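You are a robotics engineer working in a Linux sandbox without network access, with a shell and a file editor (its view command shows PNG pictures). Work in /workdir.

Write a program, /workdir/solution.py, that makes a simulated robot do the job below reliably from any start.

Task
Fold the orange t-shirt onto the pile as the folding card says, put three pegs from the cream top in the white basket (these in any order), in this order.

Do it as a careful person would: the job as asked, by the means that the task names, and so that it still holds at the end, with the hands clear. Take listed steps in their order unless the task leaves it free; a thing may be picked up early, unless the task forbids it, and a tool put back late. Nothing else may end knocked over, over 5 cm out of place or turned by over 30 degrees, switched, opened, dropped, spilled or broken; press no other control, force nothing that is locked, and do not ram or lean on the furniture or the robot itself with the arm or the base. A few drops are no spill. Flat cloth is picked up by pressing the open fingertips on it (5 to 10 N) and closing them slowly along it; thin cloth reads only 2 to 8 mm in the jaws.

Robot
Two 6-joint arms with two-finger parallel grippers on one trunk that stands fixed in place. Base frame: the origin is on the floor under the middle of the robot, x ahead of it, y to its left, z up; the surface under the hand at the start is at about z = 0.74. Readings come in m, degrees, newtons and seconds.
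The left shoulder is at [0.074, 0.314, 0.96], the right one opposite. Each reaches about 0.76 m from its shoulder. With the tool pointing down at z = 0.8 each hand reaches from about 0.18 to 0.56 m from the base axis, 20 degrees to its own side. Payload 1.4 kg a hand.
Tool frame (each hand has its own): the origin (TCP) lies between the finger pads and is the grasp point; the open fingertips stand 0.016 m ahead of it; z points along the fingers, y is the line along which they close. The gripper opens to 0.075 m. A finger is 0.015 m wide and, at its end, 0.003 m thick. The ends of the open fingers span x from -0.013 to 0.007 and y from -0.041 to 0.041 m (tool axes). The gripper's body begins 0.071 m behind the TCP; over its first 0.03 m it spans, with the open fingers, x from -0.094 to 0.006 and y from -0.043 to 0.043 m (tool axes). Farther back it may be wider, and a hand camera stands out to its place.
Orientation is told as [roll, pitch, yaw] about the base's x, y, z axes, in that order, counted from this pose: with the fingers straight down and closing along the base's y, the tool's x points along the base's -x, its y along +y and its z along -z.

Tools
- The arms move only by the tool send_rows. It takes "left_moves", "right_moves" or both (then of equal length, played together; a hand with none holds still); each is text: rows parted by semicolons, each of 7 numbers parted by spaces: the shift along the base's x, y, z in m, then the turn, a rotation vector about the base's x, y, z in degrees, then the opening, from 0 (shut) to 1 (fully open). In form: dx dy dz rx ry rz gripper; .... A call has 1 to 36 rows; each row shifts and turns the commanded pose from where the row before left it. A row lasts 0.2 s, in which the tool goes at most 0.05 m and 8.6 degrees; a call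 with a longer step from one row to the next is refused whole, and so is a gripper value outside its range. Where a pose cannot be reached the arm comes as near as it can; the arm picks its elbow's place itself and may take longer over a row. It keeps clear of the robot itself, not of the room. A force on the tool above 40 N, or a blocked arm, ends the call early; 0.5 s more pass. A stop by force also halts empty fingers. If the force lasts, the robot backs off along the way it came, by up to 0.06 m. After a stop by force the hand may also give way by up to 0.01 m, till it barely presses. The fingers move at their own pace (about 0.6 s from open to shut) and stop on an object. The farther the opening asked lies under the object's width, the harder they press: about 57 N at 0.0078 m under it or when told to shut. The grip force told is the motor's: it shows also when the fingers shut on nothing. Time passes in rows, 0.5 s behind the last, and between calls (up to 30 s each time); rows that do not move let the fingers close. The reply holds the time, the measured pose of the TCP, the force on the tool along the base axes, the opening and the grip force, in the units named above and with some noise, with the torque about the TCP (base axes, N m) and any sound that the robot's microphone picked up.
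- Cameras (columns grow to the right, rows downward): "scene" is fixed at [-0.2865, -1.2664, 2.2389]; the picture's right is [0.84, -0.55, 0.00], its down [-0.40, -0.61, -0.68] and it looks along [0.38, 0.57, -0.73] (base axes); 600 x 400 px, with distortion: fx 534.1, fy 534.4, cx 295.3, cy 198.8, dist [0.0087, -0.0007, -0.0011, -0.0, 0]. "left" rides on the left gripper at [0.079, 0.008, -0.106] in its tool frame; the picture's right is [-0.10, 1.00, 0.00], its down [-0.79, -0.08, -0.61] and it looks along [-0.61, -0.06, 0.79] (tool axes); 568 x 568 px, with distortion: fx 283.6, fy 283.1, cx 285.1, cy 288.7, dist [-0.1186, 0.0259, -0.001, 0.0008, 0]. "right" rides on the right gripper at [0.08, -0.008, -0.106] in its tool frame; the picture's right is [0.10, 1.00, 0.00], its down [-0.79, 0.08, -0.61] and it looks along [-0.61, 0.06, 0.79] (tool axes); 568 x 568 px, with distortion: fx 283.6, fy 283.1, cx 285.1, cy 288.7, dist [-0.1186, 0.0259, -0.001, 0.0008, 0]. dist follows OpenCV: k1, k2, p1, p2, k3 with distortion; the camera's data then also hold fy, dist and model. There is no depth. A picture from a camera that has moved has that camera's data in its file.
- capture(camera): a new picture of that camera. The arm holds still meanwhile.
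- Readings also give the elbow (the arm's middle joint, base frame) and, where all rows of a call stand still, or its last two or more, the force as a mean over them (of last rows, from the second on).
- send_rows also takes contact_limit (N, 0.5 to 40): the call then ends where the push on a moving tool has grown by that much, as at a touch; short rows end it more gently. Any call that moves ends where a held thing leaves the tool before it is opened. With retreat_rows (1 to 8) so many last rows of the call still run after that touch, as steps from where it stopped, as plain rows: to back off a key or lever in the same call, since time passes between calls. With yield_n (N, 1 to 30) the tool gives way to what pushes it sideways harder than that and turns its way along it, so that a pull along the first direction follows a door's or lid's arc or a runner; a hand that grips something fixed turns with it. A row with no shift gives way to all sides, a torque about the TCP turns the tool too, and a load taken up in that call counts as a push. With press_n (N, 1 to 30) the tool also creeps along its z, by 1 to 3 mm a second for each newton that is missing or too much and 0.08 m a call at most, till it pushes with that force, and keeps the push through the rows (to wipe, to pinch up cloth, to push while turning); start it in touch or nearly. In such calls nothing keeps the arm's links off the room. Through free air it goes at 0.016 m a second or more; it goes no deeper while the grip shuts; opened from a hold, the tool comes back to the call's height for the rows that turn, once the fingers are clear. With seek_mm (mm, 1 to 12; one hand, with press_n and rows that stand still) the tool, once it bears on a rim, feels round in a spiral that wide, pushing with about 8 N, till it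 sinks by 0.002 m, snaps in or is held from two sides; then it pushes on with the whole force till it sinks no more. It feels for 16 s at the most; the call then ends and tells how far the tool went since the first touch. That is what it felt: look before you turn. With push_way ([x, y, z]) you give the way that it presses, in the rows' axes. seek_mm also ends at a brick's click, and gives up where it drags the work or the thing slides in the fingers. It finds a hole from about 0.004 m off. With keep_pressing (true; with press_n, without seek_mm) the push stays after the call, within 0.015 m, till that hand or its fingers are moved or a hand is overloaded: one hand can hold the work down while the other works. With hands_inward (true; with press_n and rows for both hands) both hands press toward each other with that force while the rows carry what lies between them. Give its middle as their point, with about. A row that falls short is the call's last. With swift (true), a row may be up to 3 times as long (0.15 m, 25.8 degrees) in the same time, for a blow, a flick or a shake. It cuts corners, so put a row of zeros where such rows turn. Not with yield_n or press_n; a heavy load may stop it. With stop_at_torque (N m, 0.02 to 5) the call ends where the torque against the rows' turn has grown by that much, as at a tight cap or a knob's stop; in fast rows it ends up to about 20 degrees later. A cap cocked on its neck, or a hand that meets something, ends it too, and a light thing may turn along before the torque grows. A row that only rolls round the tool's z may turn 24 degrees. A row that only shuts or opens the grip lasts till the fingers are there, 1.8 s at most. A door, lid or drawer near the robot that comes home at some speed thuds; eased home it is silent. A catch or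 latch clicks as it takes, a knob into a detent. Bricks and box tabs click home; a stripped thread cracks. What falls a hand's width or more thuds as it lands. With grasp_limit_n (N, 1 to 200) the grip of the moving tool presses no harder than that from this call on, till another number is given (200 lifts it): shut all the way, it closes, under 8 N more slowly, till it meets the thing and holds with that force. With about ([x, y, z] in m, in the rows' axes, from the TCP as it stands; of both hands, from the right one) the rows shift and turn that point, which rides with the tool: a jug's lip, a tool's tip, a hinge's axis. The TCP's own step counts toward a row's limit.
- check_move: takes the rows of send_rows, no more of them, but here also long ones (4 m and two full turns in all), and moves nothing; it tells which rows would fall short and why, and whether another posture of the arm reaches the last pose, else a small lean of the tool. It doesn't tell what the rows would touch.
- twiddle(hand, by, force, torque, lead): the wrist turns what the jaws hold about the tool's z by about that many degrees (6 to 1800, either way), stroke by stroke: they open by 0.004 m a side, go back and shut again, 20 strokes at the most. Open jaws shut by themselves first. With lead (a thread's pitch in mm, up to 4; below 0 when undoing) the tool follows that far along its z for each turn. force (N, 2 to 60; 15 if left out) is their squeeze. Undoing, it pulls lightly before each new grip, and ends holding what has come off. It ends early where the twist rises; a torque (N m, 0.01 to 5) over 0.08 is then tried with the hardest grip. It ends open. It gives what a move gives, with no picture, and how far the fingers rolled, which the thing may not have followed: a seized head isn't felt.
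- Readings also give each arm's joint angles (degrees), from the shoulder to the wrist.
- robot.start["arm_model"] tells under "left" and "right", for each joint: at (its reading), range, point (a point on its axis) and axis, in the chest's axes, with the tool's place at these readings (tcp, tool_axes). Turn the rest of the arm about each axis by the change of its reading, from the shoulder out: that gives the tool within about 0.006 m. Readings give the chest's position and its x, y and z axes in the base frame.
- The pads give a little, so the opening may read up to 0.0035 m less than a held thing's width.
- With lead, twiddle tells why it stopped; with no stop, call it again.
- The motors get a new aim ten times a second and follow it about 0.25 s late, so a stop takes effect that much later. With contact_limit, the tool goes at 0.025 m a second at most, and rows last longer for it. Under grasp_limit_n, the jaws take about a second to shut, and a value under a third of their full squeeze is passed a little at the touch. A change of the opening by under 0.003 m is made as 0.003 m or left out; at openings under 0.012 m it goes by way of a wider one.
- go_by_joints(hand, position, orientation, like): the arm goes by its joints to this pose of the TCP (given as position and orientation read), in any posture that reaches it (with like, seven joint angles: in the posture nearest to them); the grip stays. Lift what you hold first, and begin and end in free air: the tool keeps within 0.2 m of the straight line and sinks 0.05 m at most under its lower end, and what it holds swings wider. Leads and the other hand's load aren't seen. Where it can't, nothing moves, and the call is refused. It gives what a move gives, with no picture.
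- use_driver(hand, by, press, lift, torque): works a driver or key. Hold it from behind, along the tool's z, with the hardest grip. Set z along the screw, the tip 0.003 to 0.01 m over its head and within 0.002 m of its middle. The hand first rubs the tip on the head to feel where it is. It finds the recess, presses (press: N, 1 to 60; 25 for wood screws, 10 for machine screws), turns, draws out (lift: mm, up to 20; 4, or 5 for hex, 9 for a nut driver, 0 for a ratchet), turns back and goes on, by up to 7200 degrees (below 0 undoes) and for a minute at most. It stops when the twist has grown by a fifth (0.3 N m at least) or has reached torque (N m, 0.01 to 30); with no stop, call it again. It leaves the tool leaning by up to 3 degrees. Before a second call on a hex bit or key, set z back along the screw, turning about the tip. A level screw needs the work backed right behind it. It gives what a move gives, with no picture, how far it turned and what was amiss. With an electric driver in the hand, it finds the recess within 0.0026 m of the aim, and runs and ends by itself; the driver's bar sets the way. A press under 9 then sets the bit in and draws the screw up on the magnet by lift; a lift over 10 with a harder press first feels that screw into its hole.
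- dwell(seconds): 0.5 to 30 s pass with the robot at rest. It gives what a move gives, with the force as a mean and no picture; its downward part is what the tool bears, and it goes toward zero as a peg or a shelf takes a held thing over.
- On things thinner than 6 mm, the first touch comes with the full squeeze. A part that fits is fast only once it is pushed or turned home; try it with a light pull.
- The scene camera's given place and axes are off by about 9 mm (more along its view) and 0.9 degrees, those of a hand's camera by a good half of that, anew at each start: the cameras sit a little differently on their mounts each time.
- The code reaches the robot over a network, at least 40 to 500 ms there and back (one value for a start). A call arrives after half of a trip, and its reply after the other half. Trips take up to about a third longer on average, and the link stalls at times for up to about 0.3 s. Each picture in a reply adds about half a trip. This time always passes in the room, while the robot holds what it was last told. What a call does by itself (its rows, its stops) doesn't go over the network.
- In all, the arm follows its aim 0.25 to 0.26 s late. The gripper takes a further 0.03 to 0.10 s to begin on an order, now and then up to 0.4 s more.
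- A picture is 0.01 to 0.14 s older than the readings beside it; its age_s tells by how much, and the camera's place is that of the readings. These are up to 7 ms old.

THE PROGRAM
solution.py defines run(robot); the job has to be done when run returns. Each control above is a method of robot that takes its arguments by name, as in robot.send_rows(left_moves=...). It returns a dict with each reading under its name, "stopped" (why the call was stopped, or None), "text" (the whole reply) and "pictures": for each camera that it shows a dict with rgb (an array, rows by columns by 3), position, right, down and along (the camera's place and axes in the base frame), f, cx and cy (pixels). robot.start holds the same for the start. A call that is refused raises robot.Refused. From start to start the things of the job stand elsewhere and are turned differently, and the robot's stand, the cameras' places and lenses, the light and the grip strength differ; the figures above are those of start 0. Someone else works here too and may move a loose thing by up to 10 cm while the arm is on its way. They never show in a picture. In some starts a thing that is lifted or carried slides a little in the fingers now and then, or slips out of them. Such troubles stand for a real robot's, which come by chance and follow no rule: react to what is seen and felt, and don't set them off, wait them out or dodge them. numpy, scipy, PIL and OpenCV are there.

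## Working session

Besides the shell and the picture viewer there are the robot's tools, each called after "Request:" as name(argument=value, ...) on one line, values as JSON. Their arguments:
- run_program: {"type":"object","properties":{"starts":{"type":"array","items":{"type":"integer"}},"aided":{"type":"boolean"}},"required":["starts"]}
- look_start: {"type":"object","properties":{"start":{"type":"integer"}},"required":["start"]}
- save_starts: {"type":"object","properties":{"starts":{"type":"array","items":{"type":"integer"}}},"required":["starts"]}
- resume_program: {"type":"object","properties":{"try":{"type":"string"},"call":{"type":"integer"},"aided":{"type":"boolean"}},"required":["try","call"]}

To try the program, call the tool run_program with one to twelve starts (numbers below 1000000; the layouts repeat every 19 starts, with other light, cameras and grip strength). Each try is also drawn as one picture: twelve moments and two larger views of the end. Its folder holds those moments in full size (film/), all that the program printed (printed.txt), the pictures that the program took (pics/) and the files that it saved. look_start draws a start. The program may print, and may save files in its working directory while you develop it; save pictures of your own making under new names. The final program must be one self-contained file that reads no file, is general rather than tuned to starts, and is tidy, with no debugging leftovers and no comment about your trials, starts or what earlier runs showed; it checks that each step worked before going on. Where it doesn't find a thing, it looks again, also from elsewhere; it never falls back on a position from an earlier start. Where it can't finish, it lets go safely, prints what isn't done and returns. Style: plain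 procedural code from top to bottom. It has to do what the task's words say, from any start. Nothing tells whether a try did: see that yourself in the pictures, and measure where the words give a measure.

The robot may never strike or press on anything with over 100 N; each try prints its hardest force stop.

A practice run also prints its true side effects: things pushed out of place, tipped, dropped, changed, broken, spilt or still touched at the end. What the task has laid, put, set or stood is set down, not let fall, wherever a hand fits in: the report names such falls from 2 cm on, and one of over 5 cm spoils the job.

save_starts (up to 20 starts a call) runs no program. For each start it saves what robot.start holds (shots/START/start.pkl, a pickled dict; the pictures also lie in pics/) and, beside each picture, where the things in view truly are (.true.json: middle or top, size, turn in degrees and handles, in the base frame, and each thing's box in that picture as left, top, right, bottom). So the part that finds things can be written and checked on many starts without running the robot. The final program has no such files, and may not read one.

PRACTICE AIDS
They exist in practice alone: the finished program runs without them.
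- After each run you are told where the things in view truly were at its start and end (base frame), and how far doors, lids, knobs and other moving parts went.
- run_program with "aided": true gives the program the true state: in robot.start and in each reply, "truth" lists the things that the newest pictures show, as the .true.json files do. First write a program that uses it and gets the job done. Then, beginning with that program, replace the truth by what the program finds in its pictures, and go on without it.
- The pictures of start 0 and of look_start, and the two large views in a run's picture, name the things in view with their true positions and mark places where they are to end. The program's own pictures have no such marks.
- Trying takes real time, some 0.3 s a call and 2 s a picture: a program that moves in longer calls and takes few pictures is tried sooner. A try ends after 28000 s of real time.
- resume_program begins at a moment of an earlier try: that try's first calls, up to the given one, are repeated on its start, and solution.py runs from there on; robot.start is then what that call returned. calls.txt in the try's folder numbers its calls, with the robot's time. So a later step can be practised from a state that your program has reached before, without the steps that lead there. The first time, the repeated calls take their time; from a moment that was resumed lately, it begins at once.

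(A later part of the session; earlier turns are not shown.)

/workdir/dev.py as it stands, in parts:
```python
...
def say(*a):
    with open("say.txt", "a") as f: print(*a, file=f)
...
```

View /workdir/v/a.png

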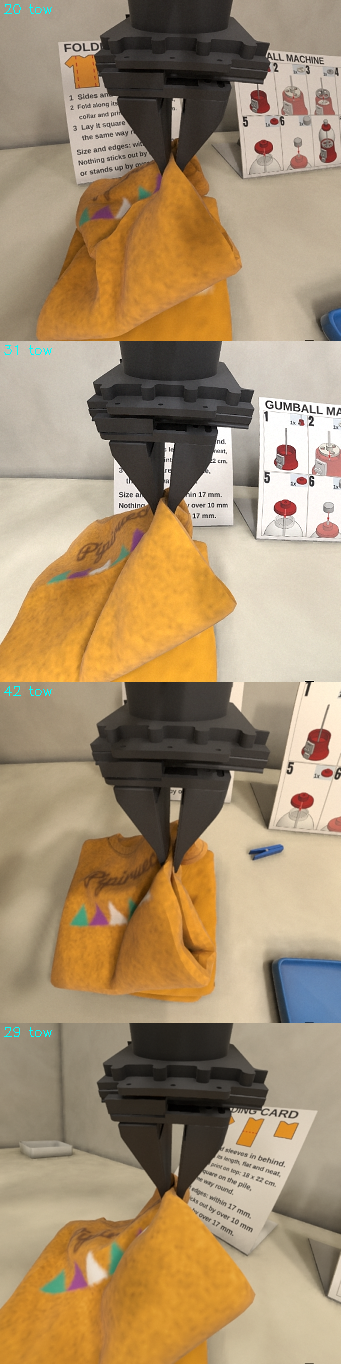

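```bash
cd /workdir && for r in runs/019_* runs/020_*; do echo ${r:5} $(grep -hE '^(NEAR|WIDTH)' $r/say.txt | head -2| tr '\n' ' ') $(grep -hE '^grasp' $r/say.txt | awk '{print $2 substr($3,1,5)"/"substr($4,1,5)"/"$6}' | tr '\n' ' '); done; for r in runs/020_start42 runs/020_start31 runs/020_start20; do echo $r; grep -hE "^(peg held|set down|TROUBLE|peg seen|peg not|felt|resting)|stop=stopped.*above" $r/say.txt | cut -c1-130; done
```

```text
019_start27 NEAR [0.0802 0.0911] WIDTH [0.1763 0.1701] left0.0/0.0/0 right0.0/0.28/5 left0.0/0.0/0 right0.0/0.28/14
019_start33 NEAR [0.0689 0.0884] WIDTH [0.1663 0.1823] left0.0/0.28/5 right0.0/0.0/0 left0.0/0.28/32 right0.0/0.4/37
019_start36 NEAR [0.0721 0.0963] WIDTH [0.1718 0.1921] left0.0/0.28/0 right0.0/0.0/0 left0.0/0.28/30 right0.0/0.0/0
019_start38 NEAR [0.0824 0.0847] WIDTH [0.1752 0.1659] left0.0/0.5/9 right0.0/0.0/0 left0.0/0.28/18 right0.0/0.0/0
019_start40 NEAR [0.0763 0.0777] WIDTH [0.1735 0.172 ] left0.0/0.0/9 right0.0/0.0/0 left0.0/0.28/39 right0.0/0.0/0
019_start60 NEAR [0.0837 0.1018] WIDTH [0.1766 0.1879] left0.0/0.0/0 right0.0/0.28/5 left0.0/0.0/0 right0.0/0.28/14
020_start20 NEAR [0.0669 0.0851] WIDTH [0.1646 0.1708] left0.0/0.5/0 right0.0/0.0/0 left0.0/0.28/30 right0.0/0.0/0 left0.012/0.28/30
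020_start24 NEAR [0.0766 0.0883] WIDTH [0.1732 0.179 ] left0.0/0.0/0 right0.004/0.28/0 left0.0/0.0/18 right0.0/0.28/0
020_start26 NEAR [0.0843 0.0864] WIDTH [0.1777 0.1782] left0.0/0.0/0 right0.0/0.28/0 left0.0/0.0/18 right0.0/0.5/23
020_start29 NEAR [0.0812 0.0947] WIDTH [0.1824 0.1944] left0.0/0.28/2 right0.0/0.0/0 left0.0/0.28/34 right0.0/0.0/0
020_start31 NEAR [0.0763 0.0983] WIDTH [0.1558 0.2026] left0.0/0.28/0 right0.0/0.0/0 left0.0/0.28/25 right0.0/0.0/0
020_start42 NEAR [0.0856 0.0832] WIDTH [0.1744 0.1812] left0.0/0.28/0 right0.0/0.0/0 left0.0/0.28/14 right0.0/0.0/0
runs/020_start42
peg seen [0.4018 0.5638 2.414 ] [-3.9525 -1.2085 19.0536]
peg seen [0.3402 0.5401 2.6268] [-61.6053 -23.6924 212.818 ]
peg seen [0.3186 0.5249 2.6522] [-21.6258 -15.222   25.3531]
peg seen [0.318  0.5243 2.655 ] [-0.6047 -0.5432  2.8614]
peg seen [0.3187 0.5234 2.651 ] [ 0.6597 -0.9106 -4.0069]
felt False [0.2863 1.3554 2.0843]
peg held 0.014 27.4 l [ 0.3  0.3 -0. ] rot [ 0.1  0.  -0. ]
resting left 0.09038345013377538 (array([0.606 , 0.3778, 0.7481]), 'drop', 1, 'tilt', 4, 'lean', 20, 'yaw', 8)
felt False [1.007  0.7689 4.5947]
set down [0.8675 1.7227 4.6019]
peg seen [0.3321 0.4336 1.0949] [-1.5783 -1.5182 -0.8474]
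peg seen [0.3326 0.4315 1.0875] [ 0.5312 -2.1282 -7.4255]
felt False [ 2.8356  0.576  -0.3021]
peg held 0.014 30.5 l [-0.4  0.5  0.2] rot [-0.2 -0.   0. ]
resting left 0.2496658122375149 (array([0.6265, 0.4341, 0.748 ]), 'drop', 1, 'tilt', 14, 'lean', 28, 'yaw', -9)
felt True [6.913  1.2219 7.3228]
set down [10.4206  2.2925  4.2508]
peg seen [ 0.5108 -0.5928  1.9212] [  2.2151   1.7117 -12.1671]
peg seen [ 0.513  -0.5939  1.9366] [ 2.2152 -1.0755 15.3902]
felt False [ 2.5794 -5.0275 19.5448]
felt False [ 3.6072 -5.6857 23.5244]
felt False [ 0.2226 -3.1113 18.6116]
peg held 0.0 0.1 r [ 2.  -0.5  2.4] rot [-0.5 -0.2 -0. ]
TROUBLE the fingers missed a peg Traceback (most recent call last):
peg seen [ 0.5394 -0.5784  2.0993] [3.315  3.5175 6.9291]
peg seen [ 0.5438 -0.5785  2.1338] [ 4.3907 -0.0251 34.4755]
felt False [ 1.2849 -2.233  18.7411]
felt False [ 1.0112 -1.343  18.3583]
felt False [ 1.0613 -1.2933 18.3883]
peg held 0.0117 25.0 r [0.5 0.  0.2] rot [-0.1 -0.1 -0. ]
resting right 0.19403312343811446 (array([0.3 , 0.  , 0.75]), 'drop', 6, 'tilt', 0, 'lean', 32, 'yaw', 56)
TROUBLE a peg has slipped out of the fingers Traceback (most recent call last):
peg seen [ 0.5455 -0.5697  2.371 ] [4.4115 1.2322 7.8156]
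peg seen [ 0.5493 -0.5691  2.3905] [ 3.7955  0.6459 19.4587]
felt False [ 2.2991 -2.3222 15.3931]
felt False [ 2.2273 -2.2558 15.9054]
felt False [ 2.2761 -1.8952 16.1796]
peg held 0.0109 27.2 r [-0.3 -0.4  1.3] rot [-0.1  0.1  0.4]
resting right 0.13822365864030645 (array([0.3   , 0.    , 0.7483]), 'drop', 5, 'tilt', 0, 'lean', 29, 'yaw', 55)
felt False [3.1399 3.4368 4.9376]
set down [3.1399 3.4368 4.9376]
peg seen [ 0.2956 -0.0132  0.9168] [ -4.4148 -13.2393 196.5962]
peg seen [ 0.2932 -0.0132  0.918 ] [-2.3696  0.045   1.1742]
felt False [-1.7233 -1.5798  0.4981]
peg held 0.0113 25.1 l [ 0.3 -0.3  0. ] rot [-0.1 -0.   0. ]
resting left 0.12182197669357486 (array([0.6124, 0.3238, 0.7482]), 'drop', 1, 'tilt', 4, 'lean', 21, 'yaw', 2)
felt False [ 2.7885 -0.035   4.6697]
set down [ 2.7885 -0.035   4.6697]
runs/020_start31
peg seen [0.3588 0.4652 3.0217] [ -0.7497  -6.4918 -19.8058]
peg seen [0.4178 0.4794 2.9825] [ 58.9846  14.1706 -39.1561]
peg seen [0.4112 0.4799 3.0294] [-6.5291  0.4742 46.8144]
peg seen [0.4118 0.4814 3.0217] [ 0.5941  1.4672 -7.702 ]
felt False [3.2403 2.751  1.4466]
peg held 0.0139 27.1 l [0.8 0.2 0.9] rot [-0.  -0.2  0.2]
resting left 0.5914152510602991 (array([0.7159, 0.4425, 0.763 ]), 'drop', 14, 'tilt', 14, 'lean', 51, 'yaw', -10)
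felt False [ 0.3761  1.2677 -4.5541]
set down [ 0.3761  1.2677 -4.5541]
peg seen [0.4461 0.4131 1.014 ] [-3.9279 -2.75    6.6894]
peg seen [0.4456 0.4115 1.0101] [-0.5418 -1.6292 -3.8312]
felt False [ 2.6024 -0.0005  1.4497]
peg held 0.0142 26.3 l [-0.7  0.9 -0. ] rot [-0.2 -0.  -0. ]
resting left 0.647889073969058 (array([0.719 , 0.4541, 0.7672]), 'drop', 18, 'tilt', 11, 'lean', 50, 'yaw', 13)
felt True [6.2967 0.0792 2.066 ]
set down [ 5.2368  1.1539 -1.5136]
peg seen [ 0.2973 -0.5665  1.7552] [ -3.5654  -3.175  -14.6729]
peg seen [ 0.2972 -0.5668  1.7503] [-0.0987 -0.2449 -4.8486]
felt False [ 1.9279 -0.705   4.2546]
peg held 0.0136 27.2 r [-0.1  0.5 -0. ] rot [ 0.1  0.  -0.1]
resting right 0.0300000000000005 (array([0.3167, 0.    , 0.7434]), 'drop', 1, 'tilt', 0, 'lean', 11, 'yaw', 49)
felt False [ 2.7679  3.1017 -0.7965]
set down [ 2.7679  3.1017 -0.7965]
peg seen [ 0.3148 -0.0085  0.8425] [-1.9107 -8.4978 -9.3328]
peg seen [ 0.3147 -0.0094  0.8313] [ -0.0233  -0.8882 -11.1627]
felt False [-0.6862 -1.0458 -0.3191]
peg held 0.0139 26.8 l [-0.3  0.3  0. ] rot [ 0.1 -0.  -0.1]
resting left 0.6808704538741497 (array([0.7159, 0.4425, 0.7659]), 'drop', 17, 'tilt', 14, 'lean', 51, 'yaw', -10)
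felt True [6.5093 0.9184 2.6762]
set down [ 6.0754  0.5149 -2.5519]
runs/020_start20
peg seen [ 0.4431  0.4397 -2.619 ] [-1.9288  2.9221 -6.3438]
peg seen [ 0.4447  0.4387 -2.6385] [  1.6076  -0.9797 -19.4402]
felt False [0.2402 0.3379 1.2167]
peg held 0.014 27.9 l [-0.3  0.7  0.5] rot [-0.1  0.   0. ]
resting left 0.060500000000000304 (array([0.6488, 0.4262, 0.7505]), 'drop', 1, 'tilt', 0, 'lean', 40, 'yaw', -11)
felt False [5.1781 1.2875 1.8706]
set down [5.1781 1.2875 1.8706]
peg seen [0.5688 0.2314 1.8194] [  1.4643  -8.9167 -35.571 ]
peg seen [0.5685 0.2314 1.8203] [-0.3126 -0.0578  0.8869]
felt False [ 2.4753 -1.6227  4.2025]
peg held 0.0137 27.5 l [-0.4  0.1 -0.1] rot [ 0.1  0.  -0. ]
resting left 0.3637906419054049 (array([0.6496, 0.4757, 0.7485]), 'drop', 2, 'tilt', 22, 'lean', 36, 'yaw', -3)
resting left 0.34813922285758364 (array([0.6684, 0.4701, 0.7498]), 'drop', 3, 'tilt', 25, 'lean', 39, 'yaw', -3)
felt False [11.0963  3.9219 18.0697]
felt False [11.5737  4.1144 18.56  ]
felt False [11.1002  4.1453 17.9388]
set down [11.1002  4.1453 17.9388]
peg seen [ 0.2532 -0.5368  1.3217] [-1.0045 -0.208  -6.9685]
peg seen [ 0.2531 -0.5379  1.3173] [-0.0521 -1.1387 -4.3473]
felt False [-1.1098 -1.9418  3.9103]
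peg held 0.0147 30.4 r [-0.1  0.5 -0. ] rot [ 0.1 -0.  -0.1]
resting right 0.030000000000002268 (array([0.3  , 0.   , 0.742]), 'drop', 1, 'tilt', 0, 'lean', 1, 'yaw', 51)
felt False [6.0938 2.3294 1.9001]
set down [6.3263 2.6194 2.5433]
peg seen [ 0.2993 -0.0116  0.8782] [ -0.6539 -11.5776 -16.6096]
peg seen [ 0.3009 -0.008   0.8737] [ 1.5755  3.5643 -4.5294]
felt False [-0.3625  0.8601  0.4573]
peg held 0.0141 27.4 l [-0.3  0.3 -0. ] rot [ 0.1  0.  -0. ]
resting left 0.508961668523105 (array([0.6482, 0.4266, 0.7628]), 'drop', 14, 'tilt', 4, 'lean', 32, 'yaw', 12)
resting left 0.4051260921228946 (array([0.6323, 0.3976, 0.759 ]), 'drop', 11, 'tilt', 0, 'lean', 29, 'yaw', 33)
felt True [5.5762 1.6737 1.6672]
set down [ 3.8541  1.4711 -3.569 ]
```

```bash
cd /workdir && grep -n "peg seen \[ 0.513 " -A14 runs/020_start42/say.txt | cut -c1-220; echo; grep -n "0.6684, 0.4701" -A12 runs/020_start20/say.txt | cut -c1-220; echo;  grep -n "MARK turned" -A8 runs/020_start20/say.txt | cut -c1-260; grep -h "peg grasp" runs/020_start42/say.txt | cut -c1-100 | sed -n 9,16p; python3 - <<'E'
import pickle,cv2,numpy as np
S=pickle.load(open('runs/020_start42/shots.pkl','rb')); V=[v['rgb'][::-1,::-1] for t,v in S if t=='peg' and v['name']=='right']
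S=pickle.load(open('runs/020_start20/shots.pkl','rb')); B=[v['rgb'][::-1,::-1] for t,v in S if t=='basket']
im=np.hstack([V[0],V[1],V[3],B[2]]); cv2.imwrite('v/a.png',cv2.resize(im,None,fx=.7,fy=.7)[:,:,::-1])
E
```

```text
201:peg seen [ 0.513  -0.5939  1.9366] [ 2.2152 -1.0755 15.3902]
202-  #152 send_rows [] t=289.8 wall=1203 stop=None | r [0.514, -0.6036, 0.7819] F[-6.7, 6.2, 0.1] w0.0421 0.0
203-  #153 send_rows [] t=290.8 wall=1204 stop=None | r [0.5165, -0.6047, 0.7756] F[-8.4, 5.5, 1.6] w0.0421 0.0
204-  #154 send_rows ['contact_limit'] t=293.1 wall=1207 stop=stopped in row 7 (right hand): the force on the tool changed by as much as was asked; the commanded pose now lies on the row's line, as far along as the tool 
205-felt False [ 2.5794 -5.0275 19.5448]
206-  #155 send_rows ['contact_limit'] t=294.4 wall=1209 stop=stopped in row 2 (right hand): the force on the tool changed by as much as was asked; the commanded pose now lies on the row's line, as far along as the tool 
207-felt False [ 3.6072 -5.6857 23.5244]
208-  #156 send_rows ['contact_limit'] t=296.9 wall=1212 stop=stopped in row 5 (right hand): the force on the tool changed by as much as was asked; the commanded pose now lies on the row's line, as far along as the tool 
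209-felt False [ 0.2226 -3.1113 18.6116]
210-  #157 send_rows ['grasp_limit_n'] t=299.2 wall=1215 stop=None | r [0.5179, -0.6063, 0.7755] F[0.3, -0.8, 0.0] w0.0 0.1
211-peg held 0.0 0.1 r [ 2.  -0.5  2.4] rot [-0.5 -0.2 -0. ]
212-TROUBLE the fingers missed a peg Traceback (most recent call last):
213-  File "solution.py", line 1570, in gather_pegs
214-    bring_peg(job, peg)
215-    ~~~~~~~~~^^^^^^^^^^

221:resting left 0.34813922285758364 (array([0.6684, 0.4701, 0.7498]), 'drop', 3, 'tilt', 25, 'lean', 39, 'yaw', -3)
222-  #165 send_rows [] t=289.9 wall=1545 stop=None | l [0.6633, 0.4728, 0.8756] F[-1.2, -0.2, 2.0] w0.0137 27.3
223-basket seen [0.704  0.444  1.1345] 0.4277262 [8. 0. 0.]
224-  #167 send_rows [] t=291.6 wall=1550 stop=None | l [0.6605, 0.4716, 0.7834] F[-8.5, -1.3, 1.2] w0.0137 28.0
225-  #168 send_rows [] t=292.5 wall=1551 stop=None | l [0.6707, 0.474, 0.7881] F[-9.0, -3.0, 0.8] w0.0137 27.8
226-  #169 send_rows ['contact_limit'] t=295.4 wall=1556 stop=stopped in row 10 (left hand): the force on the tool changed by as much as was asked; the commanded pose now lies on the row's line, as far along as the tool 
227-felt False [11.0963  3.9219 18.0697]
228-  #170 send_rows ['contact_limit'] t=296.5 wall=1558 stop=stopped in row 1 (left hand): the force on the tool changed by as much as was asked; the commanded pose now lies on the row's line, as far along as the tool g
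229-felt False [11.5737  4.1144 18.56  ]
230-  #171 send_rows ['contact_limit'] t=297.9 wall=1560 stop=stopped in row 2 (left hand): the force on the tool changed by as much as was asked; the commanded pose now lies on the row's line, as far along as the tool g
231-felt False [11.1002  4.1453 17.9388]
232-  #172 send_rows [] t=299.3 wall=1561 stop=None | l [0.6759, 0.4767, 0.7784] F[0.3, 0.0, -0.4] w0.0298 0.1
233-set down [11.1002  4.1453 17.9388]

92:MARK turned call 72
93-  #73 send_rows [] t=120.2 wall=765 stop=None | l [0.2929, 0.2104, 0.7588] F[-3.2, 2.0, 16.3] w0.041 0.6 | r [0.2662, 0.0451, 0.768] F[0.6, 0.2, 2.2] w0.0416 0.1
94-above l [-12.1  15.6 -11.4] rot [-0.8 -1.2 -1.3] r [-2.9 -1.3 -6.3] rot [ 1.2 -0.3  0.3]
95-  #74 send_rows [] t=121.6 wall=778 stop=None | l [0.293, 0.2086, 0.7565] F[-1.2, 3.5, 26.1] w0.041 0.2 | r [0.2655, 0.0441, 0.7638] F[-1.6, -2.0, 10.8] w0.0414 0.0
96-down l [-11.7  14.7  -1.3] rot [ 1.5  1.  -4.1] r [-3.4 -2.1  1.9] rot [0.8 0.1 0.1]
97-  #75 send_rows ['grasp_limit_n'] t=122.5 wall=786 stop=stopped in row 1 (left hand): the force on the tool passed its limit at 40 N (the readings are from after the stop); the commanded pose is now the measured one | l [0.2886, 0.2094, 0.7568] F[-0.2, 1.8,
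98-pinched [0.0, 0.0033] [28.9, 51.0] l [0. 0. 0.] rot [0. 0. 0.] r [0. 0. 0.] rot [0. 0. 0.]
99-  #76 send_rows [] t=123.7 wall=798 stop=None | l [0.2948, 0.2088, 0.7579] F[3.2, 0.2, 6.1] w0.0498 0.0
100-  #77 send_rows [] t=124.7 wall=808 stop=None | l [0.2923, 0.2098, 0.7989] F[-1.1, 0.3, -1.2] w0.05 0.1
peg grasp right [ 0.5108 -0.5928  1.9212] 1.8287939102508695
peg grasp right [ 0.5361 -0.5819  2.0924] 2.4474455734749396
peg grasp right [ 0.5394 -0.5784  2.0993] 2.693398898954544
peg grasp right [ 0.5411 -0.571   2.3632] 1.878284564780092
peg grasp right [ 0.5455 -0.5697  2.371 ] 1.9201445757821642
peg grasp left [ 0.3     0.     -2.4214] 0.008491377412592616
peg grasp left [ 0.2956 -0.0132 -2.2248] 0.008491377412592616
```

View /workdir/v/a.png

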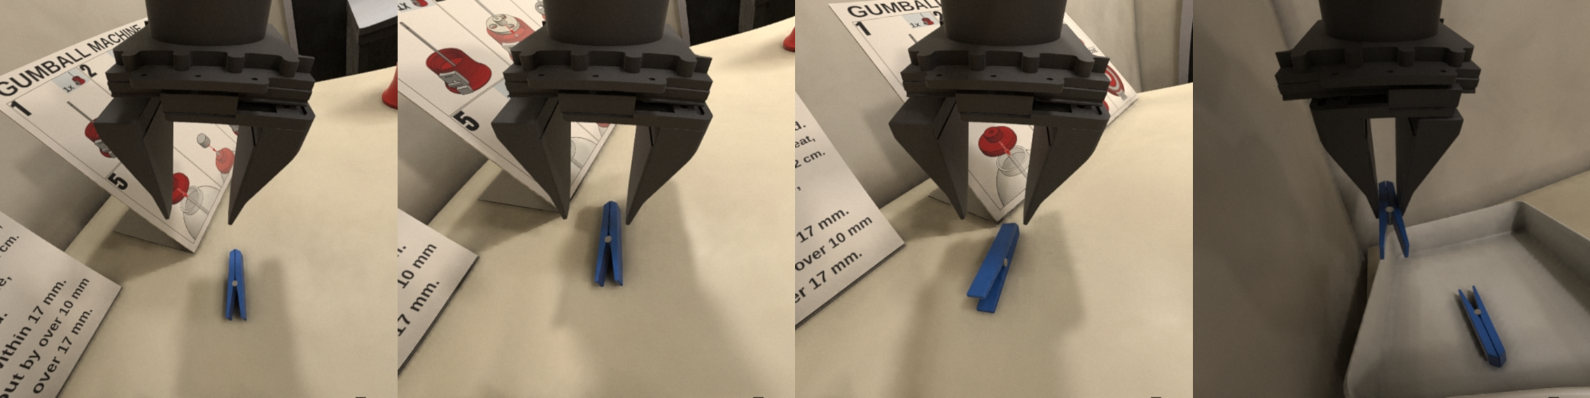

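```bash
cd /workdir && python3 - <<'E'
import re,glob,numpy as np,pickle
np.set_printoptions(precision=1,suppress=True,linewidth=200)
A=[]
for run in sorted(glob.glob('runs/019_*')+glob.glob('runs/020_*')):
    st='survey'
    for l in open(run+'/say.txt'):
        if l.startswith('MARK'): st=l.split()[1]
        if l.startswith('above'):
            for h,v in re.findall(r'([lr]) \[([^\]]*)\] rot',l):
                v=np.array(v.split(),float); A.append(v)
                if np.abs(v).max()>8.5: print(run[5:],st,h,v)
A=np.array(A); print(len(A),A.mean(0),A.std(0))
for run in ['runs/020_start42','runs/020_start31','runs/020_start20','runs/020_start29','runs/020_start26']:
    L=pickle.load(open(run+'/log.pkl','rb')); o=[]
    for i,(a,b,c) in enumerate(L):
        if 'contact_limit' in b:
            h='left' if 'left_moves' in b else 'right'; R=np.array([r.split() for r in b[h+'_moves'].split(';')],float); p=L[i-1][2]
            m=re.search(r'row (\d+)',c['stopped'] or ''); n=int(m.group(1)) if m else len(R)
            if h+'_force' in p: o.append(f"{h[0]}{'S' if m else 'w'} cmd{1000*R[:n,2].sum():.0f} dz{1000*(c[h+'_position'][2]-p[h+'_position'][2]):.0f} F{p[h+'_force'][2]:.0f}>{c[h+'_force'][2]:.0f}")
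    print(run[-2:],' | '.join(o))
L=pickle.load(open('runs/020_start42/log.pkl','rb')); print(L[154][1]); print(L[154][2]['text'][:900]); print(L[153][1])
E
```

```text
019_start27 turned l [-8.8  1.8  9.7]
019_start27 half l [-5.2 -1.1 13.2]
019_start27 pat3 l [-3.6 -4.  13.2]
019_start38 pat3 l [ 2.2 -3.2  9.5]
020_start20 near l [-2.3 15.  -8.6]
020_start20 slid l [-2.5 13.  -9.9]
020_start20 slid l [-1.8  8.5 -9.2]
020_start20 far l [ -5.   13.6 -11.2]
020_start20 turned l [-12.1  15.6 -11.4]
020_start20 staged r [-10.3  -0.2   0.2]
020_start26 half l [ 3.2 -3.3 16. ]
225 [-1.8  0.8  1.1] [2.5 2.8 3.3]
42 lS cmd-30 dz-19 F2>3 | lS cmd-39 dz-11 F-1>2 | lS cmd-35 dz-19 F2>3 | lw cmd-35 dz-16 F1>5 | rS cmd-27 dz-2 F2>2 | rS cmd-11 dz4 F2>0 | rS cmd-29 dz-5 F0>1 | rS cmd-30 dz0 F2>3 | rS cmd-34 dz-0 F3>3 | rS cmd-26 dz0 F3>1 | rS cmd-30 dz-5 F0>2 | rS cmd-15 dz0 F2>1 | rS cmd-16 dz-0 F1>1 | rS cmd-31 dz-14 F1>3 | lS cmd-41 dz-14 F-1>1 | lS cmd-33 dz-20 F1>2
31 lS cmd-35 dz-19 F2>4 | lS cmd-32 dz-33 F1>-1 | lS cmd-32 dz-16 F2>2 | lw cmd-35 dz-38 F1>2 | rS cmd-31 dz-16 F1>2 | rS cmd-36 dz-20 F0>2 | lS cmd-40 dz-17 F-0>1 | lw cmd-34 dz-25 F2>2
20 lS cmd-36 dz-19 F0>3 | lS cmd-37 dz-17 F1>1 | lS cmd-30 dz-14 F1>2 | lS cmd-35 dz-10 F1>1 | lS cmd1 dz0 F1>0 | lS cmd-11 dz0 F0>-0 | rS cmd-36 dz-14 F-1>2 | rS cmd-35 dz-17 F1>2 | lS cmd-30 dz-19 F2>2 | lw cmd-37 dz-23 F0>3
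29 lS cmd-31 dz-20 F2>4 | lw cmd-35 dz-27 F1>1 | lS cmd-32 dz-18 F2>3 | lw cmd-34 dz-24 F2>3 | rS cmd-44 dz-8 F-2>2 | rS cmd-36 dz-16 F1>2 | lS cmd-30 dz-20 F1>0 | lw cmd-36 dz-19 F1>4
26 lS cmd-30 dz-19 F0>3 | lw cmd-34 dz-26 F0>5 | lS cmd-30 dz-21 F1>2 | lw cmd-35 dz-22 F0>5 | rS cmd-30 dz-12 F0>2 | rS cmd-34 dz-19 F1>1 | lS cmd-31 dz-18 F2>1 | lw cmd-35 dz-19 F-0>6
{'right_moves': '-0.00235 0.00208 -0.00595 0.39480 0.45061 0.00001 0.56000; -0.00221 0.00196 -0.00567 0.36226 0.41351 0.00001 0.56000; -0.00025 0.00024 -0.00325 0.03381 0.03850 0.00001 0.56000; -0.00005 0.00006 -0.00300 0.00007 -0.00003 0.00001 0.56000; -0.00005 0.00006 -0.00300 0.00007 -0.00003 0.00001 0.56000; -0.00005 0.00006 -0.00300 0.00007 -0.00003 0.00001 0.56000; -0.00005 0.00006 -0.00300 0.00007 -0.00003 0.00001 0.56000; -0.00005 0.00006 -0.00300 0.00007 -0.00003 0.00001 0.56000; -0.00005 0.00006 -0.00300 0.00007 -0.00003 0.00001 0.56000; -0.00005 0.00006 -0.00300 0.00007 -0.00003 0.00001 0.56000', 'contact_limit': 6}
t: 293.1
left_position: [0.2829, 0.3344, 1.0009]
left_orientation: [1.0, 0.0, 0.3]
left_force: [0.1, -0.7, 0.2]
left_moment: [0.02, -0.01, 0.01]
left_width: 0.0749
left_gripper_force: 0.1
left_joint angles: [-6.8, -0.6, 0.0, 100.4, 80.1, 91.0, -6.5]
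left_elbow: [0.077, 0.302, 1.2241]
right_position: [0.5185, -0.6073, 0.774]
right_orientation: [26.2, -5.8, -74.1]
right_force: [-0.2, 0.4, 2.1]
right_moment: [-0.07, 0.06, -0.03]
right_width: 0.0421
right_gripper_force: 0.1
right_joint angles: [-41.9, 67.3, 0.0, 51.4, 42.0, 71.0, 34.1]
right_elbow: [0.256, -0.476, 1.0621]
right joints allow a turn about the tool's z of: [80.0, -150.0]
chest position: [-0.0, 0.0001, 0.96]
chest axes: [[1.0, 0.0, 0.0], [0.0, 1.0, -0.0001], [0.0, 0.0001, 1.0]]
stopped in row 7 (right hand): the force on the tool changed by as much as was asked; the commanded pose now lies on the row's line, as far along as the 
{'right_moves': '0.00215 0.00109 -0.00735 0.01323 -0.00682 0.00201 0.56000'}
```

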